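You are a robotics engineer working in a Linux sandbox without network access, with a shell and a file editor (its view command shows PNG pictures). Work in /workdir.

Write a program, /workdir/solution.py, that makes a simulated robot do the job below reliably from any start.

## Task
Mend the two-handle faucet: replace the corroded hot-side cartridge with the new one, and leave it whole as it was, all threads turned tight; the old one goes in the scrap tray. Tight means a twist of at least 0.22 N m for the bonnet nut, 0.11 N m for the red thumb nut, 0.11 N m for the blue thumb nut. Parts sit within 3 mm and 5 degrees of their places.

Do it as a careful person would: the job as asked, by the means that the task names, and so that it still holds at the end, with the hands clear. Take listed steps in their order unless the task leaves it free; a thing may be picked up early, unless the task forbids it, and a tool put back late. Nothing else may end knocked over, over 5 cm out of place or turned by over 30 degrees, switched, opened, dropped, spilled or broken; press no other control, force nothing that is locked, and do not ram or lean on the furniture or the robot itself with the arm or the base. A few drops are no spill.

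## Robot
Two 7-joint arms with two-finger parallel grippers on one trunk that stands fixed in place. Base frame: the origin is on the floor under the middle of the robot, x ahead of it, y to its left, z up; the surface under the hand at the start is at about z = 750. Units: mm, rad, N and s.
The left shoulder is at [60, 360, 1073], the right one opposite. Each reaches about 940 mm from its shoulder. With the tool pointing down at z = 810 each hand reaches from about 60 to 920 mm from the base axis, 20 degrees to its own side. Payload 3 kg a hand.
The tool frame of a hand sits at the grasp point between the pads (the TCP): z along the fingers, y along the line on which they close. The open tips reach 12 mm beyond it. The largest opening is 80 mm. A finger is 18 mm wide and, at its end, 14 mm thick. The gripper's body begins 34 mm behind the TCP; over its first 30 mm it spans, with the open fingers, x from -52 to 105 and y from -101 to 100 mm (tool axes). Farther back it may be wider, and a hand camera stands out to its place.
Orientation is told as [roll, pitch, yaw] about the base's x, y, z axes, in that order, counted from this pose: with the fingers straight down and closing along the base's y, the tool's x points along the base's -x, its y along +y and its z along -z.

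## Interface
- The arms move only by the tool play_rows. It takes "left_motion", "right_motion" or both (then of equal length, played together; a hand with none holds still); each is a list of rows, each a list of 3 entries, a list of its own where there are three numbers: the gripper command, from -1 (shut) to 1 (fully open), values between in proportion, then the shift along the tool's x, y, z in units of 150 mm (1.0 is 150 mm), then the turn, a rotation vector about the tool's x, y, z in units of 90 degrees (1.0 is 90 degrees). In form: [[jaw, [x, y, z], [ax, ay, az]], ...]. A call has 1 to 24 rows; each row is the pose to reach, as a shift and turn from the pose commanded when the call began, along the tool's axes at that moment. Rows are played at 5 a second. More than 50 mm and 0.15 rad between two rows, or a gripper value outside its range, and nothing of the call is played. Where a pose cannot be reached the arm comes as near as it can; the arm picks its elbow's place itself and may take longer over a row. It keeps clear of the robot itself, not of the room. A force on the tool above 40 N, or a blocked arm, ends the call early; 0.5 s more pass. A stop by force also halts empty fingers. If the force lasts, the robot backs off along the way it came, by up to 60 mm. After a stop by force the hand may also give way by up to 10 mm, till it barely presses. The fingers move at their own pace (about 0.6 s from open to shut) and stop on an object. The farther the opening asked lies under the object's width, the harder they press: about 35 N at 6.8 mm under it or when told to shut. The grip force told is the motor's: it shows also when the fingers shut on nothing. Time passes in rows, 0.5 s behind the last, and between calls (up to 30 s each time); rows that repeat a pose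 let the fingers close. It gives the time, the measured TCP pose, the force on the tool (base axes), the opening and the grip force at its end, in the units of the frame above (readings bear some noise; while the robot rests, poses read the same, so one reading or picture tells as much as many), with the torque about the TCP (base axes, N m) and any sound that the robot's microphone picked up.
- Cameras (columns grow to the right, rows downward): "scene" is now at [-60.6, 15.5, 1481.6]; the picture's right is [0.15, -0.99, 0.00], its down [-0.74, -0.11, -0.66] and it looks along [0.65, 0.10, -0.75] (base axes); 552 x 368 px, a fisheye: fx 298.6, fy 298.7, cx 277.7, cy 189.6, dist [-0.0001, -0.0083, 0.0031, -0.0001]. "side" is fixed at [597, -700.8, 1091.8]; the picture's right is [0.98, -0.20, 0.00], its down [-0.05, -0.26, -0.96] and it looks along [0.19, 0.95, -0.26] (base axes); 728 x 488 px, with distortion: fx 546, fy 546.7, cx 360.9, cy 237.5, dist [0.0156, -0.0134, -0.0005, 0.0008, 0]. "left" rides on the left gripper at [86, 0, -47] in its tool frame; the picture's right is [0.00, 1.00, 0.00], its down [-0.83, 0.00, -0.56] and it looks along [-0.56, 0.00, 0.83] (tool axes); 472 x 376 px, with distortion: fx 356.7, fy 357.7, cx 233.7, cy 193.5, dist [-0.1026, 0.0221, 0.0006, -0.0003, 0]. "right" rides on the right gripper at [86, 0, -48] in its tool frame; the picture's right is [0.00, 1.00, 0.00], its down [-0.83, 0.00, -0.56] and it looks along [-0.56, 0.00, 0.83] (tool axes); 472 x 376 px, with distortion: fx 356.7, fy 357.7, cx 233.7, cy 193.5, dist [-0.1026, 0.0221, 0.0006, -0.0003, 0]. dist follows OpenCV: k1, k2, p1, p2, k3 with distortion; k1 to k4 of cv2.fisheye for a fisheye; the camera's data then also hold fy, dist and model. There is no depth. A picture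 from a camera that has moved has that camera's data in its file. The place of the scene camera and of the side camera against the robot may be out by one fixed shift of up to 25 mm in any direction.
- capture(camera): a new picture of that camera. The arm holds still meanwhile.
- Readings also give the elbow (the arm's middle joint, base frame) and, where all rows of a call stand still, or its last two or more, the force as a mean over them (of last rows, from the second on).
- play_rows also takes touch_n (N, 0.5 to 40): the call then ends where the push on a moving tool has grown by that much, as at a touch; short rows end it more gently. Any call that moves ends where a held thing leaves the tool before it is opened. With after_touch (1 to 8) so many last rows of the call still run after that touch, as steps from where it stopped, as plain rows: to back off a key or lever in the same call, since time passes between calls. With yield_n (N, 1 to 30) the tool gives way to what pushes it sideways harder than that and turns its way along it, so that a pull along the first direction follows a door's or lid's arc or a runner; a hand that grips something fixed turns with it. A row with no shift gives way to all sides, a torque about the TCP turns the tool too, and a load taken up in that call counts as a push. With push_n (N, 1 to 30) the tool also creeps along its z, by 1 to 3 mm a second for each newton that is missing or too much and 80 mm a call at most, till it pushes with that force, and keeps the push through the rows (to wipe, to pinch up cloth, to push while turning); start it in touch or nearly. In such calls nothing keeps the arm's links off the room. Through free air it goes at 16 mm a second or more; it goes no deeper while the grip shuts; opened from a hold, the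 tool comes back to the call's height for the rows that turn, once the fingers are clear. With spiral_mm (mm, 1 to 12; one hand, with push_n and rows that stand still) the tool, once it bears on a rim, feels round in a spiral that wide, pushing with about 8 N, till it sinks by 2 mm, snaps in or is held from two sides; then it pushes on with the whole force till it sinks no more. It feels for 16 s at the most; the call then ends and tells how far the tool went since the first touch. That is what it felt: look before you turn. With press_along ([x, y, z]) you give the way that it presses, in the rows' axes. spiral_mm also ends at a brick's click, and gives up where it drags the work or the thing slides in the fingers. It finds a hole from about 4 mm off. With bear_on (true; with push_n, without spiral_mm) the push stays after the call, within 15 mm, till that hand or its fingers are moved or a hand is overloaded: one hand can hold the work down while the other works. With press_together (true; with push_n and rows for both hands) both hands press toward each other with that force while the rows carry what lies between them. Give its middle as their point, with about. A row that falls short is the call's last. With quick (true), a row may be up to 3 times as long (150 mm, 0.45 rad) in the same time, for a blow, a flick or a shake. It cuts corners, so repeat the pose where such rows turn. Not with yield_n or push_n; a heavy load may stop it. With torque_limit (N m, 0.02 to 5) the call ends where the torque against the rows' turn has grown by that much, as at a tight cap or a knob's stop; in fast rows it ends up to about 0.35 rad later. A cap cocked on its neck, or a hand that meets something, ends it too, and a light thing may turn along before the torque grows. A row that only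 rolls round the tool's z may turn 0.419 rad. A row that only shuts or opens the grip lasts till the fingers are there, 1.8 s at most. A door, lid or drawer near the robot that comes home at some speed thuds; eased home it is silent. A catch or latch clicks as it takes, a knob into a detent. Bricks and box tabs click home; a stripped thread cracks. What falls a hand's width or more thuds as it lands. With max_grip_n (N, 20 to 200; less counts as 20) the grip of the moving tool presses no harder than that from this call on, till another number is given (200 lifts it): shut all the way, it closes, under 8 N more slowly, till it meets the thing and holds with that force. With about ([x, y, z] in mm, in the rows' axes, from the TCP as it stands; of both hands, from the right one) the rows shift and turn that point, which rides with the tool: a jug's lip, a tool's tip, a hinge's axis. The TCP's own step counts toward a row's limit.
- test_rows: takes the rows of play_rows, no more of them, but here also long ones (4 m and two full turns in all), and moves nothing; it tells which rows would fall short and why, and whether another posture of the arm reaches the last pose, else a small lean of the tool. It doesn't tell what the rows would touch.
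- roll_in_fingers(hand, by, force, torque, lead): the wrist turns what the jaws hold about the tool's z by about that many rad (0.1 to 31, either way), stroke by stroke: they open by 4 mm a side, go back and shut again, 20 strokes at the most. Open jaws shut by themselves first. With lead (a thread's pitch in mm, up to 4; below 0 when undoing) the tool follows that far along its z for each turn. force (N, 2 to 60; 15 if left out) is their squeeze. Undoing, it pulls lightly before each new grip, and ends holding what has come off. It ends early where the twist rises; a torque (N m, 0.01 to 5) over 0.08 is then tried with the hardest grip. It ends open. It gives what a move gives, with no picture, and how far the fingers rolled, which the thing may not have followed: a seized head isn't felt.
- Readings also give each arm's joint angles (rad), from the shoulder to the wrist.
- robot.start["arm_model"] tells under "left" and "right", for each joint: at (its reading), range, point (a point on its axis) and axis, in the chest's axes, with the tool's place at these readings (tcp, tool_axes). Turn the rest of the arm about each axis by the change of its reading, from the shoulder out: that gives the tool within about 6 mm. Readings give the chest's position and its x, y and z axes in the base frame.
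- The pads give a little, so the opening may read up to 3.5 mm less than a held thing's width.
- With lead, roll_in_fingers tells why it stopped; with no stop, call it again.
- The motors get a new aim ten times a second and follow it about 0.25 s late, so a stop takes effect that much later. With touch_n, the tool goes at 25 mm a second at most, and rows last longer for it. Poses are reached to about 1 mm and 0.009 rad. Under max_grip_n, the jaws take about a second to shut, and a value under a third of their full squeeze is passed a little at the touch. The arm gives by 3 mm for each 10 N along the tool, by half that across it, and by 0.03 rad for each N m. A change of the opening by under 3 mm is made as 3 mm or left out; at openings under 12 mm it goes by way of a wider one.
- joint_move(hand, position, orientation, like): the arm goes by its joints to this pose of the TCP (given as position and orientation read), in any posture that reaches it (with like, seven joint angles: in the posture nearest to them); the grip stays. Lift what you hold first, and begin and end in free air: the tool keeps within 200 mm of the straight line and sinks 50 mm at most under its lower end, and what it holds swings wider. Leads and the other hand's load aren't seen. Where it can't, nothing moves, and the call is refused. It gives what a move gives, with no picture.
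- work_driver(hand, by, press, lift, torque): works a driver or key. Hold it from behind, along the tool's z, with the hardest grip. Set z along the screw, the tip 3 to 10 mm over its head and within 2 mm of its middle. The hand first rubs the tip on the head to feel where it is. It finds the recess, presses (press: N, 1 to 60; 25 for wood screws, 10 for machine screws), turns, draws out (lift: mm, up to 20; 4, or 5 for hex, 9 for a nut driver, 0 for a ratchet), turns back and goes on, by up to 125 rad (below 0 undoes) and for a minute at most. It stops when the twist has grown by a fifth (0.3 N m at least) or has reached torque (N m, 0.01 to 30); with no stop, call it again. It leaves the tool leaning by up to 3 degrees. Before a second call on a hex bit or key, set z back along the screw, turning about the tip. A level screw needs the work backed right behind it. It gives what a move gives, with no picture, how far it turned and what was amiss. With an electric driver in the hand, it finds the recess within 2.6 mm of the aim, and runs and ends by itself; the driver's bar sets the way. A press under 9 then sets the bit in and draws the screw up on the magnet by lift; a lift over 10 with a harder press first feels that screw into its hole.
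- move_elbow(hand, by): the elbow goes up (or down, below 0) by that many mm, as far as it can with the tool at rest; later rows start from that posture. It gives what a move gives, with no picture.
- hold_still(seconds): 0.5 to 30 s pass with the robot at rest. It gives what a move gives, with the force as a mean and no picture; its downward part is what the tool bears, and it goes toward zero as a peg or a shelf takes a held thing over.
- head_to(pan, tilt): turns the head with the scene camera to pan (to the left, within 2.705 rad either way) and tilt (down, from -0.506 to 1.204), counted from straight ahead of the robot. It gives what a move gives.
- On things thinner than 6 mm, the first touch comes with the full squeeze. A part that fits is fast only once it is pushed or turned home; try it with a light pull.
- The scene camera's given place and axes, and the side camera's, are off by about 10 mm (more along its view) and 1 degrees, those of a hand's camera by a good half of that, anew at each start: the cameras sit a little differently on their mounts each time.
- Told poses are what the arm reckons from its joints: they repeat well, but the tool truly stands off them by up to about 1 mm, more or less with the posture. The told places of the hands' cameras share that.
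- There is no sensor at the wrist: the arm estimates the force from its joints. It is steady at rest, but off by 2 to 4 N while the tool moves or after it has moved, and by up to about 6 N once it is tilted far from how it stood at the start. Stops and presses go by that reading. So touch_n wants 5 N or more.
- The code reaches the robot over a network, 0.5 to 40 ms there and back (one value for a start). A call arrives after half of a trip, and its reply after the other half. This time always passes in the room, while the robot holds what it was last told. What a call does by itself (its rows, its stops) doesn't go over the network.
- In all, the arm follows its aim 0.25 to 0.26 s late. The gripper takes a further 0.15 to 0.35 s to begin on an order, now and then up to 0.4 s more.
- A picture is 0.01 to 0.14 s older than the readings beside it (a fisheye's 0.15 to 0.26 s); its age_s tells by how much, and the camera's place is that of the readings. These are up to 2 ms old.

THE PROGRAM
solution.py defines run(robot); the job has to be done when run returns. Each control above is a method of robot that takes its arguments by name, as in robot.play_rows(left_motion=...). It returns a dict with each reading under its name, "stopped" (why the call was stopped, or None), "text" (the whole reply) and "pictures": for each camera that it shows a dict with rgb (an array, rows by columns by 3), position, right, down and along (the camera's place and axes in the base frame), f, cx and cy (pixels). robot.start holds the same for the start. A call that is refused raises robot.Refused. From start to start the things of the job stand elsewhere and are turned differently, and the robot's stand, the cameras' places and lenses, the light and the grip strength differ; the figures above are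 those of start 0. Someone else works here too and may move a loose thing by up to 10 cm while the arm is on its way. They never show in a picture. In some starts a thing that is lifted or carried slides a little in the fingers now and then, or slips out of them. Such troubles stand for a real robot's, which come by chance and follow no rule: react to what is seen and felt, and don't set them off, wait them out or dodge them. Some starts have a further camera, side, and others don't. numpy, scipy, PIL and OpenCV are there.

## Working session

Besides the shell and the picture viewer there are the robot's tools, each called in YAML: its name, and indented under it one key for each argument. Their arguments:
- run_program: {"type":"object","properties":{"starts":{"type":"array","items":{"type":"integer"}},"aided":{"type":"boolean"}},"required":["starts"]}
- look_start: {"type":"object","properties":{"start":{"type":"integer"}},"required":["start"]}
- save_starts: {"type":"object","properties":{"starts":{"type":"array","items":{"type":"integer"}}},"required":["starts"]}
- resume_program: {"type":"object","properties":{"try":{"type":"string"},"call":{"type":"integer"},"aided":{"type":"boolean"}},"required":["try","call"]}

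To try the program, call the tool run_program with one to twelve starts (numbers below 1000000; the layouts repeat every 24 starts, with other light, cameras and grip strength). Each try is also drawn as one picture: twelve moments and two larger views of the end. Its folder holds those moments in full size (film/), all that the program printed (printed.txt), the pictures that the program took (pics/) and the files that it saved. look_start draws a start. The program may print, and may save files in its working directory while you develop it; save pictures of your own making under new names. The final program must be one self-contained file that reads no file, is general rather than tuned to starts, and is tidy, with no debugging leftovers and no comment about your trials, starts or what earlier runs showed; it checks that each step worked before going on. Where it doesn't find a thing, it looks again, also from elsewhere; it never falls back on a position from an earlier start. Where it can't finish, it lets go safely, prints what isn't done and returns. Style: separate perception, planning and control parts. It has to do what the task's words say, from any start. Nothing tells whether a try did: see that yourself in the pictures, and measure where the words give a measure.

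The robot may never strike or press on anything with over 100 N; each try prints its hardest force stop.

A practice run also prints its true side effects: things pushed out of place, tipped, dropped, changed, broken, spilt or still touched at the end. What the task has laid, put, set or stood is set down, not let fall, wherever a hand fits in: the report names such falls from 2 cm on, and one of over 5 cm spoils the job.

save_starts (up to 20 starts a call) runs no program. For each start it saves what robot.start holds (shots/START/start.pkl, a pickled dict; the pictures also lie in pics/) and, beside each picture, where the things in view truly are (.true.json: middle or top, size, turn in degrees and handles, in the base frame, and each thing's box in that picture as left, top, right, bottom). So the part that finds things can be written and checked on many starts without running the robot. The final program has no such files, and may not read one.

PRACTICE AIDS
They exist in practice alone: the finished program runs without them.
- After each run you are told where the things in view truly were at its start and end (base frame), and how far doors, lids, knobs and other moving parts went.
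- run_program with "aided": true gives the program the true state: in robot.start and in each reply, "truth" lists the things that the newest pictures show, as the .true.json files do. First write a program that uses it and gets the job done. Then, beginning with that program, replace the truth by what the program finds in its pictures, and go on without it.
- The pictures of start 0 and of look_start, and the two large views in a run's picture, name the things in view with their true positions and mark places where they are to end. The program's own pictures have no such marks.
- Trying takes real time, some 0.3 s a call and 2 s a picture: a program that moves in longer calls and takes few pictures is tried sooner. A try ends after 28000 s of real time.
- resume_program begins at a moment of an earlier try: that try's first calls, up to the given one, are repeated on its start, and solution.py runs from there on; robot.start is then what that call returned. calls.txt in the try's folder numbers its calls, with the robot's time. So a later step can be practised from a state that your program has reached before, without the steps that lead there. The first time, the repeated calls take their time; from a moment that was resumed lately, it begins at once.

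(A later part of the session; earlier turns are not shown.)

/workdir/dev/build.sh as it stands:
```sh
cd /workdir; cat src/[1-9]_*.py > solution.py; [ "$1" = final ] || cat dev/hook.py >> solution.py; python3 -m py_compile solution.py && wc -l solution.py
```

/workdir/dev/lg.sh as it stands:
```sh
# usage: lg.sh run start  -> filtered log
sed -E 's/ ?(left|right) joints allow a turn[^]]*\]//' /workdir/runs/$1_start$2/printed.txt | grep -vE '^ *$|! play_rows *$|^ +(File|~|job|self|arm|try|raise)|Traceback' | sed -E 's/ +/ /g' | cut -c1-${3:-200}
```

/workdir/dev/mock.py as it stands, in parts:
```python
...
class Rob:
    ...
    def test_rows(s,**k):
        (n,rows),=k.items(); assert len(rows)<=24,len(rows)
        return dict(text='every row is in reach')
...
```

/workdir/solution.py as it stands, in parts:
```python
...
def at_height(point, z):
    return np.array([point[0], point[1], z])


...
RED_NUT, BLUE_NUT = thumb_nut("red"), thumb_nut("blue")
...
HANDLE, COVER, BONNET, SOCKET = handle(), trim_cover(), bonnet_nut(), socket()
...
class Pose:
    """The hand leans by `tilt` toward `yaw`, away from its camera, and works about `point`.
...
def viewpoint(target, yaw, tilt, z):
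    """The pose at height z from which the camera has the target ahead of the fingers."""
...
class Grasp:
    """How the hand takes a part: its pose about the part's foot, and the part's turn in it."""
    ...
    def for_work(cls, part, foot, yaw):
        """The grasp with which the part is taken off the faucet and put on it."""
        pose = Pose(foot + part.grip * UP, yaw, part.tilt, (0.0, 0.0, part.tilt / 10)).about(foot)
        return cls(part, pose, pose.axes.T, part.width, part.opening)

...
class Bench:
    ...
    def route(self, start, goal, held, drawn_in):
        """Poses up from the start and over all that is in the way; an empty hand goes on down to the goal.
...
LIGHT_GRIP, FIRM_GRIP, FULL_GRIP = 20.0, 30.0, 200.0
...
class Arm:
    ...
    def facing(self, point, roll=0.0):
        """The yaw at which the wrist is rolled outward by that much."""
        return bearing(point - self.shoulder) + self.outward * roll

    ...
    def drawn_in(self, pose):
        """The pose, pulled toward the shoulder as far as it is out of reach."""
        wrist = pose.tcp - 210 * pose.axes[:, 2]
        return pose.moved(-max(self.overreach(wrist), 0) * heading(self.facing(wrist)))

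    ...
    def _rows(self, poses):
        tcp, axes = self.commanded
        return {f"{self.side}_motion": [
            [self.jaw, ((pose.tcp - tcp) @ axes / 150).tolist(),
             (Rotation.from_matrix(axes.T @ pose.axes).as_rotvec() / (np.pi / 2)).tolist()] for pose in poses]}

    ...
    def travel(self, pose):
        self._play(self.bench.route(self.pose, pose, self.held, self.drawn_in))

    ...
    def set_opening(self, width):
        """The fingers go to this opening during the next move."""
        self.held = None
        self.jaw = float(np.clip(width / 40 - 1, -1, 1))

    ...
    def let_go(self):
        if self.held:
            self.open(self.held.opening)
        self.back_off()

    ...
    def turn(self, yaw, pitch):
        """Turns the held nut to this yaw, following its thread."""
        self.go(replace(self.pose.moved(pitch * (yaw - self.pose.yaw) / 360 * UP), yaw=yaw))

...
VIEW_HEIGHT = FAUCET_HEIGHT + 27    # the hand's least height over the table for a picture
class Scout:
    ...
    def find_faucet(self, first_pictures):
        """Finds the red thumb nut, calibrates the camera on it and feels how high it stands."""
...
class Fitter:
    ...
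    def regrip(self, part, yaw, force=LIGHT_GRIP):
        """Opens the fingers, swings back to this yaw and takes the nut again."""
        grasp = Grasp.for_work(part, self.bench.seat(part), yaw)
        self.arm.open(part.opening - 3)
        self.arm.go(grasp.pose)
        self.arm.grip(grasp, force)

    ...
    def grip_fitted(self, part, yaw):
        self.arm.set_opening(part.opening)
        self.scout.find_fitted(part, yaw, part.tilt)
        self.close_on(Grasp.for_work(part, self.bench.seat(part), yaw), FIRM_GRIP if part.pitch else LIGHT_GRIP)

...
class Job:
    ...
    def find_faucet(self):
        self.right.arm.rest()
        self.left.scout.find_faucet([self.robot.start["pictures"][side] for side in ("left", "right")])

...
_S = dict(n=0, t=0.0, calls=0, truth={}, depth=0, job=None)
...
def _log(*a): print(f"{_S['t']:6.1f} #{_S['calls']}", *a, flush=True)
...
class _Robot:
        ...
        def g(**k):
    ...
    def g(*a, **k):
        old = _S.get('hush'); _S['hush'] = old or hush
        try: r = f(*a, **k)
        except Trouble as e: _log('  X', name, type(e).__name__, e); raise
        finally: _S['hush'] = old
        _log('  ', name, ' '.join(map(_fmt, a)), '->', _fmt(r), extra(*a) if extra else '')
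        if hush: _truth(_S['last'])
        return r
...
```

```bash
cd /workdir; bash dev/lg.sh 020 42 170 | sed -n '/STEP fit the handle/,$p' | head -100
```

```text
 681.8 #478 STEP fit the handle rt=2205
 685.7 #480 best_match S4 [768.6 165.5 802. ] 8 -> ([769.5 165.2 802. ],0.65) p44
 688.0 #483 best_match S2white [638.1 271.2 750. ] 15 -> ([639. 271.2 750. ],0.78) p45
 690.1 #486 best_match S2white [639. 271.2 750. ] 6 -> ([636.4 268.5 750. ],0.73) p46
 693.9 #488 sink L 749.95 -> 0.05 pt=[636.4 268.2 750. ] e=[-0. -0.3 0. ] gap=57.6 F=[-1.6 -0.6 0.2]
 695.2 #489 close_on L G(handle,P[636.4 268.5 750. ]y2t0,w43/58) -> None pt=[636.4 269.2 750. ] e=[-0. 0.7 0.2] gap=43.6 F=[-1.6 1. 4.1] off=[-0. 0. 21.2]
 698.8 #490 T faucet ha(769,166,909 y-90 t0)
 700.9 #491 T faucet ha(770,166,891 y-90 t0)
 702.6 #492 T faucet ha(770,165,877 y-90 t0)
 705.8 #493 sink L 838.95 -> 0.00 pt=[769.4 163.8 839. ] e=[-0.1 -1.3 -0. ] gap=43.6 F=[-1.3 -1.3 1.3]
 705.8 #493 T faucet ha(770,164,852 y-90 t0)
 705.8 #493 insert L handle 2.22 -> None pt=[769.4 163.8 839. ] e=[-0.1 -1.3 -0. ] gap=43.6 F=[-1.3 -1.3 1.3] off=[-0. 0. 21.2]
 708.8 #497 T faucet ha(770,163,852 y-90 t4)
 708.8 #497 best_match S2white [769.5 165.2 839. ] 8 -> ([769. 165.1 839. ],0.73) p47
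 708.8 #497 STEP fit the red thumb nut rt=2273
 711.9 #499 best_match S2white [769. 165.1 839. ] 8 -> ([769.7 164.9 839. ],0.82) p48
 715.1 #502 best_match S1red [638.2 200.2 750. ] 15 -> ([639.2 199.1 750. ],0.88) p49
 717.4 #505 best_match S1red [639.2 199.1 750. ] 6 -> ([636.8 198. 750. ],0.92) p50
 721.6 #507 sink L 749.95 -> -0.05 pt=[636.5 198.3 749.9] e=[-0.3 0.3 -0.1] gap=37.6 F=[-1.2 0.2 1.7]
 723.3 #508 close_on L G(red thumb nut,P[636.8 198. 750. ]y2t0,w21/36) -> None pt=[636.8 198.4 750. ] e=[-0.4 0.4 -0.2] gap=21.2 F=[-1.3 0.2 1.6] off=[-0.4 0. 15.8]
 727.0 #509 T red thumb(770,165,903 y-176 t0)
 729.1 #510 T red thumb(770,165,886 y-175 t0)
 731.9 #512 sink L 868.95 -> 4.70 pt=[769.8 164.8 873.6] e=[0.3 0.1 0. ] gap=21.2 F=[-2.1 -0.6 2.1]
 731.9 #512 T red thumb(770,165,883 y-175 t2)
 735.8 #513 ! play_rows the left tool went since the first touch: [0.0, -0.9, -5.3] stopped in row 3 (left hand): it sank and bears again, or is held from two sides; the 
 735.8 #513 spiral_in L -> None pt=[770.2 163.8 868.1] e=[0. 0. 0.] gap=21.2 F=[-0.2 0.2 1.9]
 735.8 #513 T red thumb(770,163,877 y-174 t0)
 736.9 #514 sink L 868.95 -> -0.90 pt=[770.2 163.8 868. ] e=[0. 0. 0.] gap=21.2 F=[-0.4 0.5 1.8]
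 736.9 #514 insert L red thumb nut 84.63 -> None pt=[770.2 163.8 868. ] e=[0. 0. 0.] gap=21.2 F=[-0.4 0.5 1.8] off=[-0.4 0. 15.8]
 744.7 #522 stroke L -185.37 1.00 -> True pt=[769.8 163.5 867.1] e=[-0.4 -0.3 0.5] gap=21.2 F=[-0.5 -0.8 1.1]
 744.7 #522 T red thumb(770,163,877 y-83 t0)
 762.0 #533 stroke L -185.37 1.00 -> True pt=[768.5 163.7 867.1] e=[-1.1 -1. -1. ] gap=20.8 F=[-4.2 -1.9 1.2]
 762.0 #533 T two-handl(728,61,816 y-89 t0) red thumb(770,164,876 y9 t0)
 774.4 #543 stroke L -185.37 1.00 -> True pt=[768.8 163.7 866. ] e=[-0.9 -1.1 -0.2] gap=20.8 F=[-4. -1.7 1.9]
 774.4 #543 T red thumb(770,164,875 y99 t0)
 787.2 #553 stroke L -185.37 1.00 -> True pt=[768.2 163.5 865.6] e=[-1.5 -1.2 -0.1] gap=20.8 F=[-3.9 -1.7 2.8]
 787.2 #553 T faucet ha(769,164,852 y-90 t0) red thumb(770,164,874 y-170 t0)
 799.4 #563 stroke L -185.37 1.00 -> True pt=[769.6 164. 866. ] e=[-0.1 -0.9 0.9] gap=21.2 F=[ 1.2 -3.8 0.4]
 799.4 #563 T new cartr(769,164,838 y28 t0) red thumb(769,164,874 y163 t0)
 809.6 #572 stroke L -185.37 1.00 -> False pt=[769.8 164.7 865.9] e=[ 0.1 -0.1 0.3] gap=20.8 F=[ 0.8 -0.1 1.5]
 818.3 #582 stroke L -80.37 0.00 -> True pt=[769.3 164.4 865.6] e=[-0.5 -0.4 -0.1] gap=20.8 F=[ 0. -3.2 0.8]
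 827.2 #592 stroke L -80.37 0.00 -> True pt=[769.1 164.5 865.9] e=[-0.7 -0.3 0.4] gap=20.8 F=[-1.1 -2.3 0.8]
 835.9 #602 stroke L -80.37 0.00 -> True pt=[769.3 164.4 866. ] e=[-0.5 -0.4 0.3] gap=20.8 F=[ 0.2 -1. 0.6]
 835.9 #602 T red thumb(770,164,874 y161 t0)
 844.7 #612 stroke L -80.37 0.00 -> True pt=[769.5 164.1 866. ] e=[-0.3 -0.7 -0.1] gap=20.8 F=[-0.7 0.7 1.7]
 853.2 #622 stroke L -80.37 0.00 -> True pt=[769.3 164.6 866. ] e=[-0.4 -0.3 0. ] gap=20.8 F=[-2.2 -0.6 1.9]
 861.9 #632 stroke L -80.37 0.00 -> True pt=[769.4 164.2 866. ] e=[-0.4 -0.6 -0.2] gap=20.8 F=[-2.2 -0.2 1.9]
 861.9 #632 T red thumb(770,164,874 y159 t0)
 870.6 #642 stroke L -80.37 0.00 -> True pt=[769.6 163.9 866. ] e=[-0.2 -0.9 -0.1] gap=20.8 F=[-0.3 -0.4 1. ]
 879.5 #652 stroke L -80.37 0.00 -> True pt=[769.5 164.1 866. ] e=[-0.3 -0.7 -0.1] gap=20.8 F=[-0.2 0.4 1.9]
 888.2 #662 stroke L -80.37 0.00 -> True pt=[769.6 164.3 865.9] e=[-0.1 -0.6 0.1] gap=20.8 F=[-0.8 -0.5 2.6]
 897.6 #672 stroke L -80.37 0.00 -> True pt=[769.6 164.6 867. ] e=[ 0. -0.4 0.3] gap=20.8 F=[-6.8 0. 1.7]
 897.6 #672 T red thumb(770,164,874 y157 t0)
 907.7 #682 stroke L -80.37 0.00 -> True pt=[769.4 165.4 865.9] e=[0.1 0.4 0.2] gap=20.8 F=[-4.3 0.3 3.2]
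 916.2 #692 stroke L -80.37 0.00 -> True pt=[769.5 164.9 865.8] e=[ 0.4 -0.2 0. ] gap=20.8 F=[ 0.1 -0.9 1.3]
While trying to fit the red thumb nut: the red thumb nut does not get tight.
 922.5 #696 STEP fit the red thumb nut rt=3034
 928.6 #699 best_match S1red [769.7 164.9 866. ] 8 -> ([770. 165.1 866. ],0.95) p51
 931.6 #701 sink L 865.95 -> -0.15 pt=[770.3 164.7 865.8] e=[ 0.3 -0.4 -0.2] gap=36.0 F=[0.3 2.5 1.7]
 933.0 #702 close_on L G(red thumb nut,P[770. 165.1 866. ]y-185t0,w21/36) 30.00 -> None pt=[769.9 164.6 866. ] e=[ 0.3 -0.5 -0.2] gap=20.8 F=[-0.4 0.7 2.3] off=[-0.4 0. 1
 940.0 #709 stroke L 84.65 1.00 -> True pt=[769.5 164.2 866.8] e=[-0.1 -1. -0.1] gap=20.8 F=[ 0.6 -1.1 0.8]
 940.0 #709 T faucet ha(769,165,852 y-91 t2) trim cove(772,-38,818 y-89 t0) red thumb(770,165,875 y4 t0)
 948.0 #713 T two-handl(728,63,816 y-89 t0) faucet ha(769,164,852 y-91 t4) red thumb(770,165,876 y-85 t0)
 956.1 #717 T red thumb(770,165,876 y-174 t0)
 964.3 #721 T red thumb(770,165,877 y97 t0)
 965.8 #723 pulls_free L -> False pt=[769.7 164.9 869.2] e=[-0.2 -0.3 0.2] gap=21.2 F=[-1.7 -1.2 0.8]
 974.1 #727 T red thumb(770,165,878 y7 t1)
 975.6 #729 pulls_free L -> True pt=[770. 165.2 875.4] e=[ 0.3 0. -0.5] gap=21.2 F=[0.3 0.7 1.3]
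 975.6 #729 T red thumb(770,165,883 y7 t1)
 978.8 #731 T red thumb(634,196,800 y-75 t1)
 983.1 #732 sink L 749.95 -> 0.60 pt=[633.8 196.2 750.6] e=[-0.1 -1.2 0. ] gap=21.2 F=[ 0.1 -0.1 1.3]
 983.1 #732 T red thumb(634,196,759 y-76 t0)
 986.4 #734 set_down L -> None P[633.9 197.4 891.1]y2t0
 989.3 #736 best_match S2white [770. 165.1 839. ] 8 -> ([769.6 166.5 839. ],0.82) p52
 992.5 #739 best_match S1red [633.9 197.4 750. ] 15 -> ([635.2 198.7 750. ],0.89) p53
 994.7 #742 best_match S1red [635.2 198.7 750. ] 6 -> ([633.9 196.6 750. ],0.92) p54
 998.9 #744 sink L 749.95 -> -0.15 pt=[634.1 196.8 749.8] e=[ 0.2 0.2 -0.2] gap=36.0 F=[-0.2 0.3 2.5]
1000.6 #745 close_on L G(red thumb nut,P[633.9 196.6 750. ]y2t0,w21/36) -> None pt=[633.9 196.5 750. ] e=[-0. -0.1 -0.1] gap=21.2 F=[ 0.3 -0.5 3.3] off=[-0. 0. 15.9]
1004.4 #746 T red thumb(770,166,903 y7 t0)
1006.6 #747 T red thumb(770,166,886 y7 t0)
1008.2 #748 sink L 868.95 -> -0.10 pt=[769.8 165.6 868.8] e=[-0. -0.9 0. ] gap=20.8 F=[0.7 0.6 2.8]
1008.2 #748 T blue thum(772,-38,874 y-89 t0) faucet ha(772,-38,852 y-89 t0) red thumb(770,165,877 y8 t0)
1008.2 #748 insert L red thumb nut 84.65 -> None pt=[769.8 165.6 868.8] e=[-0. -0.9 0. ] gap=20.8 F=[0.7 0.6 2.8] off=[-0. 0. 15.9]
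1016.7 #756 stroke L -185.26 1.00 -> True pt=[768.8 165. 867.6] e=[-1.1 -1.5 0.3] gap=20.8 F=[-0.3 -3.5 1.7]
1016.7 #756 T red thumb(770,165,877 y100 t0)
1029.4 #766 stroke L -185.26 1.00 -> True pt=[767.6 165. 866.8] e=[-1.9 -1.1 -0.7] gap=20.8 F=[-2.6 -1.4 1.3]
1029.4 #766 T red thumb(769,165,876 y-170 t0)
1041.8 #776 stroke L -185.26 1.00 -> True pt=[767.9 165. 866.5] e=[-1.6 -1.4 -0. ] gap=20.8 F=[-2.3 -1.8 1.2]
1041.8 #776 T red thumb(769,165,875 y-79 t0)
1054.5 #786 stroke L -185.26 1.00 -> True pt=[767.6 165. 865.6] e=[-2. -1.6 -0.3] gap=20.8 F=[-7.4 -1.2 2.7]
1054.5 #786 T trim cove(768,165,818 y-90 t0) faucet ha(769,165,852 y-91 t0) red thumb(769,165,874 y12 t0)
1068.0 #796 stroke L -185.26 1.00 -> True pt=[769.7 165.3 867.3] e=[ 0.2 -0.4 1.7] gap=21.2 F=[-0.4 -2.1 2.4]
1068.0 #796 T red thumb(769,165,874 y-14 t0)
1079.0 #805 stroke L -185.26 1.00 -> False pt=[769.7 165.9 865.7] e=[ 0.2 0.2 -0.1] gap=21.2 F=[-1.1 0.7 1.1]
1087.8 #815 stroke L -80.26 0.00 -> True pt=[769.1 165.3 865.8] e=[-0.6 -1.1 0.3] gap=20.8 F=[-0.4 -2.8 1. ]
1087.8 #815 T red thumb(769,165,874 y-16 t0)
1096.5 #825 stroke L -80.26 0.00 -> True pt=[769. 166.5 865.8] e=[-0.4 -0. 0. ] gap=20.8 F=[-6.1 -1.8 3.4]
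1105.8 #835 stroke L -80.26 0.00 -> True pt=[768.7 165.9 865.5] e=[-0.7 -0.6 -0.6] gap=20.8 F=[-3.8 -3.2 3.9]
1115.4 #845 stroke L -80.26 0.00 -> True pt=[768.9 165.8 866. ] e=[-0.5 -0.7 -0.5] gap=20.8 F=[-2.6 -2.4 1.9]
1115.4 #845 T red thumb(769,165,874 y-18 t0)
```

```bash
cd /workdir; sed -n '198,245p' runs/020_start43/calls.txt | cut -c1-260; for d in runs/013_start* runs/019_start* runs/020_start*; do echo -n "$d: "; grep -o 'gap=[0-9.]*' $d/printed.txt | cut -d= -f2 | sort -n | uniq | head -22 | tr '\n' ' '; echo; done
```

```text
198 304.1 s play_rows
199 305.2 s play_rows
200 306.1 s play_rows
201 308.0 s play_rows
202 310.1 s play_rows
203 310.1 s capture
204 313.2 s play_rows
205 313.2 s capture
206 316.4 s play_rows
207 316.4 s capture
208 319.2 s play_rows
209 319.2 s capture
210 335.8 s play_rows
211 338.4 s play_rows
212 338.4 s capture
213 341.6 s play_rows
214 341.6 s capture
215 344.8 s play_rows
216 344.8 s capture
217 347.5 s play_rows
218 347.5 s capture
219 349.7 s test_rows
220 349.8 s test_rows
221 349.8 s test_rows
222 349.8 s test_rows
223 349.9 s test_rows
224 349.9 s test_rows
225 349.9 s test_rows
226 350.0 s test_rows
227 350.0 s test_rows
228 350.0 s test_rows
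229 350.0 s test_rows
230 350.5 s test_rows
231 350.5 s test_rows
232 350.6 s test_rows
233 350.6 s test_rows
234 350.6 s test_rows
235 350.6 s test_rows
236 353.8 s play_rows
237 357.3 s play_rows
238 358.8 s play_rows
239 358.9 s test_rows
240 359.1 s test_rows
241 359.2 s test_rows
242 359.3 s test_rows
243 359.5 s test_rows
244 359.7 s test_rows
245 359.8 s test_rows
runs/013_start1: 0.0 11.4 11.5 11.6 21.0 21.1 21.2 21.4 26.3 26.5 26.6 34.6 34.9 35.3 35.6 35.8 36.0 36.2 36.5 43.8 48.5 48.6 
runs/013_start11: 0.0 11.3 11.7 21.1 21.4 26.1 26.5 34.3 34.7 35.5 35.9 36.3 37.8 43.7 48.8 49.5 50.3 51.5 56.6 57.3 57.7 63.6 
runs/013_start13: 0.0 11.6 20.7 21.1 21.4 26.5 34.7 35.4 35.7 36.0 36.4 43.9 48.6 49.0 49.6 50.7 57.5 57.8 63.2 63.6 63.9 
runs/013_start14: 0.0 11.5 11.7 21.2 21.4 26.2 26.5 34.5 35.2 35.4 35.6 36.1 36.3 43.7 48.5 48.8 49.9 50.4 50.6 57.3 57.5 57.7 
runs/013_start17: 0.0 11.4 11.7 20.7 21.0 21.3 26.4 26.7 34.5 35.4 35.7 36.0 36.3 36.6 37.8 43.8 48.6 49.5 50.4 57.9 58.2 58.5 
runs/013_start2: 0.0 11.5 21.0 21.3 25.9 26.6 34.6 35.0 35.3 35.7 36.0 36.4 43.8 48.6 49.3 49.7 57.4 57.7 63.3 63.7 
runs/013_start20: 0.0 11.6 21.1 21.2 21.6 26.2 26.5 26.7 34.7 34.9 35.0 35.4 35.5 35.7 36.0 36.4 43.4 43.7 43.9 48.5 48.6 50.0 
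runs/013_start22: 0.0 11.6 20.7 21.1 21.4 26.5 34.7 35.4 35.7 36.0 36.4 43.9 48.6 49.6 57.5 57.8 58.1 63.2 63.6 63.9 
runs/013_start4: 0.0 
runs/013_start5: 0.0 11.6 11.7 21.1 21.2 21.4 21.6 26.4 26.5 26.7 34.7 35.4 35.5 36.0 36.4 43.9 48.6 48.8 49.6 50.5 51.7 56.6 
runs/013_start6: 0.0 11.6 21.2 26.4 26.7 34.5 35.4 36.0 36.2 43.8 48.4 48.7 49.6 50.5 57.7 58.3 63.5 63.8 
runs/013_start8: 0.0 11.5 21.0 21.3 26.2 26.6 34.6 35.3 36.0 43.8 48.6 49.7 51.4 57.7 58.1 63.3 63.7 
runs/019_start36: 11.5 20.7 20.9 21.2 26.0 26.5 34.5 35.2 35.6 35.9 36.1 36.6 43.7 48.5 50.4 51.5 57.5 58.2 63.2 63.7 
runs/019_start46: 11.5 21.0 26.2 26.6 34.6 35.3 36.0 43.8 48.6 50.0 57.7 63.7 
runs/020_start37: 11.6 20.8 21.0 21.1 21.2 21.3 26.3 26.5 26.6 34.5 34.6 35.2 35.3 35.5 36.0 36.5 37.6 43.6 43.8 48.5 48.7 49.5 
runs/020_start38: 11.4 11.7 20.8 21.1 21.3 26.3 26.5 34.6 35.4 35.6 35.9 36.4 37.7 43.7 48.6 49.9 50.4 56.7 58.0 63.4 63.7 
runs/020_start39: 11.5 20.6 21.0 21.1 21.3 21.4 26.2 26.4 26.6 34.6 34.7 34.9 35.0 35.2 35.4 36.0 36.5 36.8 43.8 48.6 50.4 50.6 
runs/020_start40: 11.5 11.6 20.9 21.0 21.1 21.3 26.5 26.6 26.7 34.4 34.6 35.3 35.4 35.6 36.0 36.3 36.5 43.8 48.4 48.6 49.6 58.1 
runs/020_start41: 11.5 20.6 20.9 21.1 25.9 26.4 26.6 34.6 34.8 35.0 35.3 35.5 36.0 36.5 43.7 48.5 50.4 51.6 57.6 58.3 63.8 
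runs/020_start42: 11.6 20.8 21.2 26.0 26.4 26.8 34.4 34.8 35.2 35.6 36.0 37.6 43.6 48.4 48.8 49.6 50.4 57.6 58.4 63.2 63.6 
runs/020_start43: 21.0 34.4 34.6 35.3 35.9 43.9 48.5 49.6 58.0 63.8 
runs/020_start44: 11.6 20.8 21.1 21.3 25.9 26.5 26.7 34.6 35.4 35.9 36.5 43.7 48.6 49.7 50.5 58.1 58.6 63.2 63.7 
runs/020_start45: 11.5 20.7 21.1 21.5 25.5 26.3 26.6 34.8 35.1 35.5 35.9 36.6 43.7 48.5 48.8 49.6 50.3 57.7 63.6 64.0 
runs/020_start46: 11.5 20.6 21.0 21.3 26.2 26.6 34.6 35.0 35.3 36.0 36.4 37.8 43.8 48.6 49.3 49.7 57.7 58.4 63.0 63.7 
runs/020_start53: 11.4 11.7 20.9 21.1 21.3 26.0 26.4 26.6 34.5 34.8 35.0 35.2 35.6 35.9 36.1 43.8 48.6 50.6 51.7 57.4 57.6 63.8 
runs/020_start59: 11.4 11.6 20.6 20.8 21.2 21.4 26.2 26.4 34.4 34.6 35.0 35.2 35.4 35.6 35.8 36.0 43.6 43.8 48.6 50.4 51.6 57.4 
```

```bash
cd /workdir; cat > dev/exp5.py <<'EOF'

# ---- experiment: postures and gap traces ----
def _exp_steps(self):
    _S['job'] = self
    f, arm, bench = self.left, self.left.arm, self.bench
    rng = np.random.default_rng(int(abs(self.robot.start['left_position'][0] * 1000)))
    def joints(): return np.round(_S['last']['left_joint angles'], 2).tolist()
    def trace(part, yaw, to, force, label):
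        f.regrip(part, yaw, force); g = []
        for a in np.arange(3.75, 61, 3.75):
            arm.turn(yaw + np.sign(to) * a, 0.0); g.append(arm.gap)
        _log('TRACE', label, g)
    def main():
        self.find_faucet()
        _S['hush'] = True
        f.grip_fitted(RED_NUT, 0.0)
        trace(RED_NUT, 0.0, -1, LIGHT_GRIP, 'light slip')
        trace(RED_NUT, 10.0, -1, FIRM_GRIP, 'firm slip')
        trace(RED_NUT, -50.0, 1, FULL_GRIP, 'full undo')
        trace(RED_NUT, -43.0, 1, LIGHT_GRIP, 'light follow')
        trace(RED_NUT, 17.0, -1, LIGHT_GRIP, 'light follow back')
        arm.let_go(); arm.set_opening(50)
        for k in range(5):
            place = np.array([637.0, bench.hot[1] + 238, 750]) if k == 0 else bench.place(rng.uniform(-150, 340), rng.uniform(-40, 200))
            arm.travel(Pose(at_height(place, 892.0), 90.0, 40.0)) if k == 0 else None
            _log('PLACE', place, joints())
            for higher in (50, 0):
                for roll in (90, 0, -90, -170):
                    t = _S['t']
                    try: arm.travel(arm.drawn_in(viewpoint(place, arm.facing(place, roll), 0.0, bench.table + VIEW_HEIGHT + higher)))
                    except Trouble as e: _log('trouble', e)
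                    _log('  roll', roll, f"dt={_S['t']-t:.1f}", arm.tcp, joints(), np.array(_S['last']['left_elbow']))
            pose = Grasp.for_work(BONNET, at_height(place, 750), 90.0).pose
            poses = bench.route(arm.pose, pose, None, arm.drawn_in)
            _log('  TEST', self.robot.test_rows(**arm._rows(poses[::len(poses) // 23 + 1] + [pose]))['text'][:600])
    return [('exp', main)]
Job.steps = _exp_steps
ATTEMPTS = 3
EOF
bash dev/build.sh; cat dev/exp5.py >> solution.py; python3 -m py_compile solution.py
```

```text
1659 solution.py
```

run_program:
  starts: [42,43,45,46,59]
  aided: true

```text
start 42: the program ran to its end; ended at 291 s after 182 calls; force stops 0; side effects: none; picture: runs/021_start42/film.png
truly, at the start (base frame, mm): two-handle faucet middle [730.0, 60.0, 816.0], turned -90.0 degrees; new cartridge middle [769.0, 304.0, 790.0], turned 27.0 degrees; trim cover middle [773.0, 162.0, 818.0], turned -90.0 degrees; faucet handle middle [773.0, 162.0, 852.0], turned -90.0 degrees; trim cover middle [773.0, -42.0, 818.0], turned -90.0 degrees; faucet handle middle [773.0, -42.0, 852.0], turned -90.0 degrees; red thumb nut middle [773.0, 162.0, 874.0], turned -90.0 degrees; blue thumb nut middle [773.0, -42.0, 874.0], turned -90.0 degrees; scrap tray inside top [740.0, -180.0, 754.0], turned -90.0 degrees; scrap tray middle [740.0, -180.0, 761.0], turned -90.0 degrees; spares dish middle [769.0, 304.0, 757.0], turned -63.0 degrees
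truly, at the end (base frame, mm): two-handle faucet middle [730.0, 60.0, 816.0], turned -90.0 degrees; new cartridge middle [769.0, 304.0, 790.0], turned 27.0 degrees; trim cover middle [773.0, 162.0, 818.0], turned -90.0 degrees; faucet handle middle [773.0, 162.0, 852.0], turned -90.0 degrees; trim cover middle [773.0, -41.0, 818.0], turned -90.0 degrees; faucet handle middle [773.0, -41.0, 852.0], turned -90.0 degrees; red thumb nut middle [773.0, 162.0, 874.0], turned -58.0 degrees; blue thumb nut middle [773.0, -41.0, 874.0], turned -90.0 degrees; scrap tray inside top [740.0, -180.0, 754.0], turned -90.0 degrees
truly, parts that move: brown carton back bottom flap turns from 90 (shut) to 0 (open) degrees: 0 at the start, 0 to 0 on the way, 0 at the end; brown carton left bottom flap turns from 90 (shut) to 0 (open) degrees: 0 at the start, 0 to 0 on the way, 0 at the end

start 43: the program ran to its end; ended at 286 s after 183 calls; force stops 0; side effects: none; picture: runs/021_start43/film.png
truly, at the start (base frame, mm): two-handle faucet middle [730.0, 10.0, 816.0], turned -90.0 degrees; new cartridge middle [756.0, 235.0, 790.0], turned 3.0 degrees; trim cover middle [773.0, 112.0, 818.0], turned -90.0 degrees; faucet handle middle [773.0, 112.0, 852.0], turned -90.0 degrees; trim cover middle [773.0, -92.0, 818.0], turned -90.0 degrees; faucet handle middle [773.0, -92.0, 852.0], turned -90.0 degrees; red thumb nut middle [773.0, 112.0, 874.0], turned -90.0 degrees; blue thumb nut middle [773.0, -92.0, 874.0], turned -90.0 degrees; scrap tray inside top [740.0, -230.0, 754.0], turned -90.0 degrees; spares dish middle [756.0, 235.0, 757.0], turned -87.0 degrees; scrap tray middle [740.0, -230.0, 761.0], turned -90.0 degrees
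truly, at the end (base frame, mm): two-handle faucet middle [730.0, 10.0, 816.0], turned -90.0 degrees; new cartridge middle [756.0, 235.0, 790.0], turned 3.0 degrees; trim cover middle [773.0, 112.0, 818.0], turned -90.0 degrees; faucet handle middle [773.0, 112.0, 852.0], turned -91.0 degrees; trim cover middle [773.0, -91.0, 818.0], turned -90.0 degrees; faucet handle middle [773.0, -91.0, 852.0], turned -90.0 degrees; red thumb nut middle [773.0, 112.0, 874.0], turned -57.0 degrees; blue thumb nut middle [773.0, -91.0, 874.0], turned -90.0 degrees; scrap tray inside top [740.0, -230.0, 754.0], turned -90.0 degrees
truly, parts that move: brown carton back bottom flap turns from 90 (shut) to 0 (open) degrees: 0 at the start, 0 to 0 on the way, 0 at the end; brown carton right bottom flap turns from 90 (shut) to 0 (open) degrees: -0 at the start, -0 to -0 on the way, -0 at the end; brown carton left bottom flap turns from 90 (shut) to 0 (open) degrees: 0 at the start, 0 to 0 on the way, 0 at the end

start 45: the program ran to its end; ended at 298 s after 185 calls; force stops 0; side effects: none; picture: runs/021_start45/film.png
truly, at the start (base frame, mm): two-handle faucet middle [730.0, 10.0, 816.0], turned -90.0 degrees; new cartridge middle [765.0, 255.0, 790.0], turned -12.0 degrees; trim cover middle [773.0, 112.0, 818.0], turned -90.0 degrees; faucet handle middle [773.0, 112.0, 852.0], turned -90.0 degrees; trim cover middle [773.0, -92.0, 818.0], turned -90.0 degrees; faucet handle middle [773.0, -92.0, 852.0], turned -90.0 degrees; red thumb nut middle [773.0, 112.0, 874.0], turned -90.0 degrees; blue thumb nut middle [773.0, -92.0, 874.0], turned -90.0 degrees; scrap tray inside top [740.0, -230.0, 754.0], turned -90.0 degrees; scrap tray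 middle [740.0, -230.0, 761.0], turned -90.0 degrees; teal t-shirt middle [714.0, 691.0, 736.0], its own corners (two of the hem, then the upper outer ends) [[812.0, 648.0, 692.0], [780.0, 667.0, 691.0], [811.0, 731.0, 721.0], [810.0, 717.0, 694.0]], the middle of its top edge [655.0, 712.0, 769.0], 12% lying open
truly, at the end (base frame, mm): two-handle faucet middle [730.0, 10.0, 816.0], turned -90.0 degrees; new cartridge middle [765.0, 255.0, 790.0], turned -12.0 degrees; trim cover middle [773.0, 112.0, 818.0], turned -90.0 degrees; faucet handle middle [773.0, 112.0, 852.0], turned -90.0 degrees; trim cover middle [773.0, -91.0, 818.0], turned -90.0 degrees; faucet handle middle [773.0, -91.0, 852.0], turned -90.0 degrees; red thumb nut middle [773.0, 112.0, 874.0], turned -68.0 degrees; blue thumb nut middle [773.0, -91.0, 874.0], turned -90.0 degrees; scrap tray inside top [740.0, -230.0, 754.0], turned -90.0 degrees
truly, parts that move: brown carton back bottom flap turns from 90 (shut) to 0 (open) degrees: 0 at the start, 0 to 0 on the way, 0 at the end; brown carton left bottom flap turns from 90 (shut) to 0 (open) degrees: 0 at the start, 0 to 0 on the way, 0 at the end

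start 46: the program ran to its end; ended at 290 s after 183 calls; force stops 0; side effects: none; picture: runs/021_start46/film.png
truly, at the start (base frame, mm): two-handle faucet middle [730.0, -40.0, 816.0], turned -90.0 degrees; new cartridge middle [766.0, 205.0, 790.0], turned -1.0 degrees; trim cover middle [773.0, 62.0, 818.0], turned -90.0 degrees; faucet handle middle [773.0, 62.0, 852.0], turned -90.0 degrees; trim cover middle [773.0, -142.0, 818.0], turned -90.0 degrees; faucet handle middle [773.0, -142.0, 852.0], turned -90.0 degrees; red thumb nut middle [773.0, 62.0, 874.0], turned -90.0 degrees; blue thumb nut middle [773.0, -142.0, 874.0], turned -90.0 degrees; scrap tray inside top [740.0, -280.0, 754.0], turned -90.0 degrees; spares dish middle [766.0, 205.0, 757.0], turned -91.0 degrees; scrap tray middle [740.0, -280.0, 761.0], turned -90.0 degrees
truly, at the end (base frame, mm): two-handle faucet middle [730.0, -40.0, 816.0], turned -90.0 degrees; new cartridge middle [766.0, 205.0, 790.0], turned -1.0 degrees; trim cover middle [773.0, 62.0, 818.0], turned -90.0 degrees; faucet handle middle [773.0, 62.0, 852.0], turned -91.0 degrees; trim cover middle [773.0, -142.0, 818.0], turned -90.0 degrees; faucet handle middle [773.0, -141.0, 852.0], turned -90.0 degrees; red thumb nut middle [773.0, 62.0, 874.0], turned -53.0 degrees; blue thumb nut middle [773.0, -141.0, 874.0], turned -90.0 degrees; scrap tray inside top [740.0, -280.0, 754.0], turned -90.0 degrees
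truly, parts that move: brown carton back bottom flap turns from 90 (shut) to 0 (open) degrees: 0 at the start, 0 to 0 on the way, 0 at the end; brown carton left bottom flap turns from 90 (shut) to 0 (open) degrees: 0 at the start, 0 to 0 on the way, 0 at the end

start 59: the program ran to its end; ended at 286 s after 182 calls; force stops 0; side effects: none; picture: runs/021_start59/film.png
truly, at the start (base frame, mm): two-handle faucet middle [730.0, 160.0, 816.0], turned -90.0 degrees; new cartridge middle [758.0, 413.0, 790.0], turned -32.0 degrees; trim cover middle [773.0, 262.0, 818.0], turned -90.0 degrees; faucet handle middle [773.0, 262.0, 852.0], turned -90.0 degrees; trim cover middle [773.0, 58.0, 818.0], turned -90.0 degrees; faucet handle middle [773.0, 58.0, 852.0], turned -90.0 degrees; red thumb nut middle [773.0, 262.0, 874.0], turned -90.0 degrees; blue thumb nut middle [773.0, 58.0, 874.0], turned -90.0 degrees; scrap tray inside top [740.0, -80.0, 754.0], turned -90.0 degrees; scrap tray middle [740.0, -80.0, 761.0], turned -90.0 degrees
truly, at the end (base frame, mm): two-handle faucet middle [730.0, 160.0, 816.0], turned -90.0 degrees; new cartridge middle [758.0, 413.0, 790.0], turned -32.0 degrees; trim cover middle [772.0, 261.0, 818.0], turned -90.0 degrees; faucet handle middle [772.0, 261.0, 852.0], turned -90.0 degrees; trim cover middle [773.0, 58.0, 818.0], turned -90.0 degrees; faucet handle middle [773.0, 58.0, 852.0], turned -90.0 degrees; red thumb nut middle [772.0, 261.0, 874.0], turned -58.0 degrees; blue thumb nut middle [773.0, 58.0, 874.0], turned -90.0 degrees; scrap tray inside top [740.0, -80.0, 754.0], turned -90.0 degrees
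truly, parts that move: brown carton back bottom flap turns from 90 (shut) to 0 (open) degrees: 0 at the start, 0 to 0 on the way, 0 at the end; brown carton right bottom flap turns from 90 (shut) to 0 (open) degrees: -0 at the start, -0 to -0 on the way, -0 at the end; brown carton left bottom flap turns from 90 (shut) to 0 (open) degrees: 0 at the start, 0 to 0 on the way, 0 at the end
```

```bash
cd /workdir; for s in 42 43 45 46 59; do echo "== $s"; bash dev/lg.sh 021 $s 200 | grep TRACE | cut -d' ' -f4- | tr -d ','; done; bash dev/lg.sh 021 43 420 | sed -n '/PLACE/,$p' | grep -v ' T ' | head -34
```

```text
== 42
TRACE light slip [21.6 21.2 21.2 20.8 20.8 20.8 20.8 20.8 20.8 20.8 21.2 21.2 21.2 21.2 21.2 21.2]
TRACE firm slip [20.8 20.8 20.8 20.8 21.2 21.2 21.2 21.2 20.8 20.8 20.8 20.8 20.8 20.8 20.8 20.8]
TRACE full undo [20.8 20.8 20.4 20.4 20.4 20.4 20.4 20.4 20.4 20.4 20.4 20.4 20.4 20.4 20.4 20.4]
TRACE light follow [20.8 20.8 20.8 20.8 20.8 20.8 20.8 20.8 20.8 20.8 20.8 20.8 20.8 20.8 20.8 20.8]
TRACE light follow back [20.8 20.8 20.8 20.8 20.8 20.8 20.8 20.8 20.8 20.8 20.8 20.8 20.8 20.8 20.8 20.8]
== 43
TRACE light slip [21.4 21.2 21.0 21.0 20.8 20.8 20.8 20.8 20.8 21.0 21.0 21.2 21.4 21.4 21.4 21.2]
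TRACE firm slip [20.8 20.8 21.0 21.0 21.2 21.2 21.2 21.0 21.0 20.8 20.8 20.6 20.6 20.8 20.8 21.0]
TRACE full undo [20.8 20.6 20.6 20.6 20.6 20.6 20.6 20.6 20.6 20.6 20.6 20.6 20.6 20.6 20.6 20.6]
TRACE light follow [21.0 21.0 21.0 21.0 21.0 21.0 21.0 21.0 21.0 21.0 21.0 21.0 21.0 21.0 21.0 21.0]
TRACE light follow back [21.0 21.0 21.0 21.0 21.0 21.0 21.0 21.0 21.0 21.0 21.0 21.0 21.0 21.0 21.0 21.0]
== 45
TRACE light slip [21.5 21.5 21.5 21.1 21.1 20.7 20.7 20.7 20.7 21.1 21.1 21.5 21.5 21.5 21.5 21.5]
TRACE firm slip [20.7 20.7 20.7 21.1 21.1 21.1 21.5 21.1 21.1 21.1 20.7 20.7 20.7 20.7 20.7 20.7]
TRACE full undo [20.7 20.7 20.7 20.7 20.7 20.7 20.7 20.7 20.7 20.7 20.7 20.7 20.7 20.7 20.7 20.7]
TRACE light follow [20.7 20.7 20.7 20.7 20.7 20.7 20.7 20.7 20.7 20.7 20.7 20.7 20.7 20.7 20.7 20.7]
TRACE light follow back [20.7 20.7 20.7 20.7 20.7 20.7 20.7 20.7 20.7 20.7 20.7 20.7 20.7 20.7 20.7 20.7]
== 46
TRACE light slip [21.3 21.3 21.3 21.3 21.0 20.6 20.6 20.6 20.6 20.6 21.0 21.3 21.3 21.3 21.3 21.3]
TRACE firm slip [20.6 20.6 21.0 21.0 21.0 21.3 21.3 21.3 21.3 21.0 21.0 20.6 20.6 20.6 21.0 21.0]
TRACE full undo [20.6 20.6 20.6 20.6 20.6 20.6 20.6 20.6 20.6 20.6 20.6 20.6 20.6 20.6 20.6 20.6]
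TRACE light follow [21.3 21.3 21.3 21.3 21.3 21.3 21.3 21.3 21.3 21.3 21.3 21.3 21.3 21.3 21.3 21.3]
TRACE light follow back [21.3 21.3 21.3 21.3 21.3 21.3 21.3 21.3 21.3 21.3 21.3 21.3 21.3 21.3 21.3 21.3]
== 59
TRACE light slip [21.4 21.4 21.2 21.2 20.8 20.8 20.6 20.6 20.6 20.8 21.0 21.2 21.2 21.4 21.4 21.4]
TRACE firm slip [20.6 20.8 20.8 20.8 21.0 21.2 21.2 21.2 21.2 21.0 20.8 20.6 20.6 20.6 20.6 20.8]
TRACE full undo [20.6 20.4 20.4 20.4 20.4 20.4 20.4 20.4 20.4 20.4 20.4 20.4 20.4 20.4 20.4 20.4]
TRACE light follow [21.0 21.0 21.0 21.0 21.0 21.0 21.0 21.0 21.0 21.0 21.0 21.0 21.0 21.0 21.0 21.0]
TRACE light follow back [20.8 20.8 20.8 20.8 20.8 20.8 20.8 20.8 20.8 20.8 20.8 20.8 20.8 20.8 20.8 20.8]
 116.2 #126 PLACE [637. 350.2 750. ] [-0.16, 0.43, 0.01, 2.01, 0.84, 1.03, 0.85]
 118.3 #127 roll 90 dt=2.1 [635.1 232.6 958.9] [0.32, 0.25, -0.1, 2.04, 0.04, 0.84, 1.75] [ 213.1 319. 1358.1]
 121.4 #128 roll 0 dt=3.1 [519. 351.9 958.5] [0.09, -0.09, -0.07, 2.5, -0.0, 0.74, 0.0] [ 113. 361. 1395.2]
 124.5 #129 roll -90 dt=3.1 [638.6 467.6 959. ] [-0.15, 0.25, -0.04, 2.05, 0.02, 0.84, -1.79] [ 216. 386. 1359.]
 127.3 #130 roll -170 dt=2.8 [753.6 369. 959.3] [-0.2, 0.56, 0.23, 1.57, -0.14, 1.02, -2.92] [ 296.1 388.9 1297. ]
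 135.2 #132 roll 90 dt=7.9 [635.7 271.4 908.8] [0.66, 0.36, -0.52, 2.09, 0.26, 0.74, 1.53] [ 227. 283.2 1343. ]
 138.4 #133 roll 0 dt=3.2 [559.1 352. 909.2] [0.4, 0.12, -0.38, 2.4, 0.08, 0.63, -0.06] [ 177. 344. 1377.]
 141.5 #134 roll -90 dt=3.1 [637.8 428.1 909.1] [0.11, 0.32, -0.23, 2.09, 0.1, 0.73, -1.78] [ 238. 358.9 1347. ]
 144.4 #135 roll -170 dt=2.9 [714.2 362.4 908.4] [-0.05, 0.5, 0.05, 1.8, -0.04, 0.84, -2.96] [ 285. 367.1 1309.9]
 144.4 #136 TEST left hand would fall short: row 13, 14, 15, 16, 17, 18, 19, 20, 21, 22 (row 13: joint 2, 7 at its end (1 is at the shoulder); short by 1.0 mm and 1.728 rad; another posture of the arm reaches the last pose)
 144.4 #136 PLACE [642.8 203.8 749.2] [-0.05, 0.5, 0.05, 1.8, -0.04, 0.84, -2.96]
 151.9 #138 roll 90 dt=7.5 [612.3 89.7 958.9] [1.02, 0.39, -0.61, 1.93, 0.27, 0.9, 1.59] [ 195. 230. 1340.]
 155.0 #139 roll 0 dt=3.1 [528.9 233.9 959. ] [0.76, -0.03, -0.5, 2.41, -0.02, 0.75, 0.0] [ 134. 344.1 1391. ]
 158.2 #140 roll -90 dt=3.2 [673.5 317.6 958.9] [0.42, 0.35, -0.38, 1.93, 0.16, 0.89, -1.87] [ 236. 313.9 1343.9]
 160.9 #141 roll -170 dt=2.7 [761.6 194. 959.6] [0.29, 0.65, -0.07, 1.42, 0.05, 1.08, -3.02] [ 307.1 292.8 1276. ]
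 168.7 #143 roll 90 dt=7.8 [622.9 128.3 909.1] [1.22, 0.59, -0.9, 1.96, 0.59, 0.88, 1.32] [ 194.9 176.9 1306.8]
 171.8 #144 roll 0 dt=3.1 [567.6 224.3 909. ] [1.04, 0.25, -0.77, 2.3, 0.27, 0.68, -0.2] [ 178. 271.7 1364. ]
 175.0 #145 roll -90 dt=3.2 [663.2 279.9 909.2] [0.57, 0.42, -0.46, 1.99, 0.26, 0.78, -1.87] [ 246.2 285.1 1331. ]
 177.8 #146 roll -170 dt=2.8 [721.5 196.7 908.5] [0.4, 0.59, -0.18, 1.66, 0.13, 0.9, -3.06] [ 290.1 278.9 1291. ]
 177.8 #147 TEST left hand would fall short: row 13, 14, 15, 16, 17, 18, 19, 20, 21, 22 (row 13: joint 2, 7 at its end (1 is at the shoulder); short by 1.0 mm and 1.658 rad; another posture of the arm reaches the last pose)
 177.8 #147 PLACE [758.6 44. 749.2] [0.4, 0.59, -0.18, 1.66, 0.13, 0.9, -3.06]
 185.5 #149 roll 90 dt=7.7 [710.3 -63.1 959.7] [0.97, 1.03, -0.77, 0.96, 0.65, 1.36, 1.49] [ 277.9 144.2 1184.9]
 188.8 #150 roll 0 dt=3.3 [651.5 93.3 958.8] [1.06, 0.54, -0.73, 1.78, 0.43, 0.99, -0.26] [ 212. 200.1 1313.1]
 191.9 #151 roll -90 dt=3.1 [807.7 151.9 959.3] [0.46, 0.92, -0.35, 0.99, 0.3, 1.28, -1.84] [ 340.2 252. 1203. ]
 194.7 #152 roll -170 dt=2.8 [783.4 53. 959.2] [0.47, 0.96, -0.14, 0.88, 0.11, 1.3, -3.03] [ 337.1 231. 1188.1]
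 202.5 #154 roll 90 dt=7.8 [726. -27.9 909.4] [0.95, 1.05, -0.75, 1.07, 0.67, 1.24, 1.42] [ 283.1 145.9 1177.9]
 205.6 #155 roll 0 dt=3.1 [687.7 75.6 909. ] [0.92, 0.7, -0.61, 1.61, 0.46, 0.98, -0.26] [ 252. 184. 1269.9]
 208.8 #156 roll -90 dt=3.2 [791.3 115.4 908.9] [0.5, 0.93, -0.29, 1.08, 0.25, 1.16, -1.78] [ 336. 237. 1197.]
 211.6 #157 roll -170 dt=2.8 [780.7 47.5 909.1] [0.44, 0.99, -0.06, 0.95, 0.05, 1.2, -3.0] [ 342. 232. 1176.9]
 211.6 #158 TEST left hand would fall short: row 13, 14, 15, 16, 17, 18, 19, 20, 21, 22, 23 (row 13: joint 2, 7 at its end (1 is at the shoulder); short by 1.0 mm and 1.763 rad; another posture of the arm reaches the last pose)
 211.6 #158 PLACE [766.9 -6.7 749.2] [0.44, 0.99, -0.06, 0.95, 0.05, 1.2, -3.0]
 219.5 #160 roll 90 dt=7.9 [696.7 -99.8 958.7] [0.94, 1.06, -0.68, 0.85, 0.59, 1.38, 1.53] [ 283.1 143.2 1172. ]
 222.6 #161 roll 0 dt=3.1 [661.9 47.6 959.2] [0.96, 0.58, -0.58, 1.65, 0.36, 1.02, -0.22] [ 229.1 197. 1299.7]
 225.8 #162 roll -90 dt=3.2 [802.2 105.6 959.5] [0.46, 0.96, -0.25, 0.89, 0.21, 1.31, -1.79] [ 342. 244. 1187.9]
```

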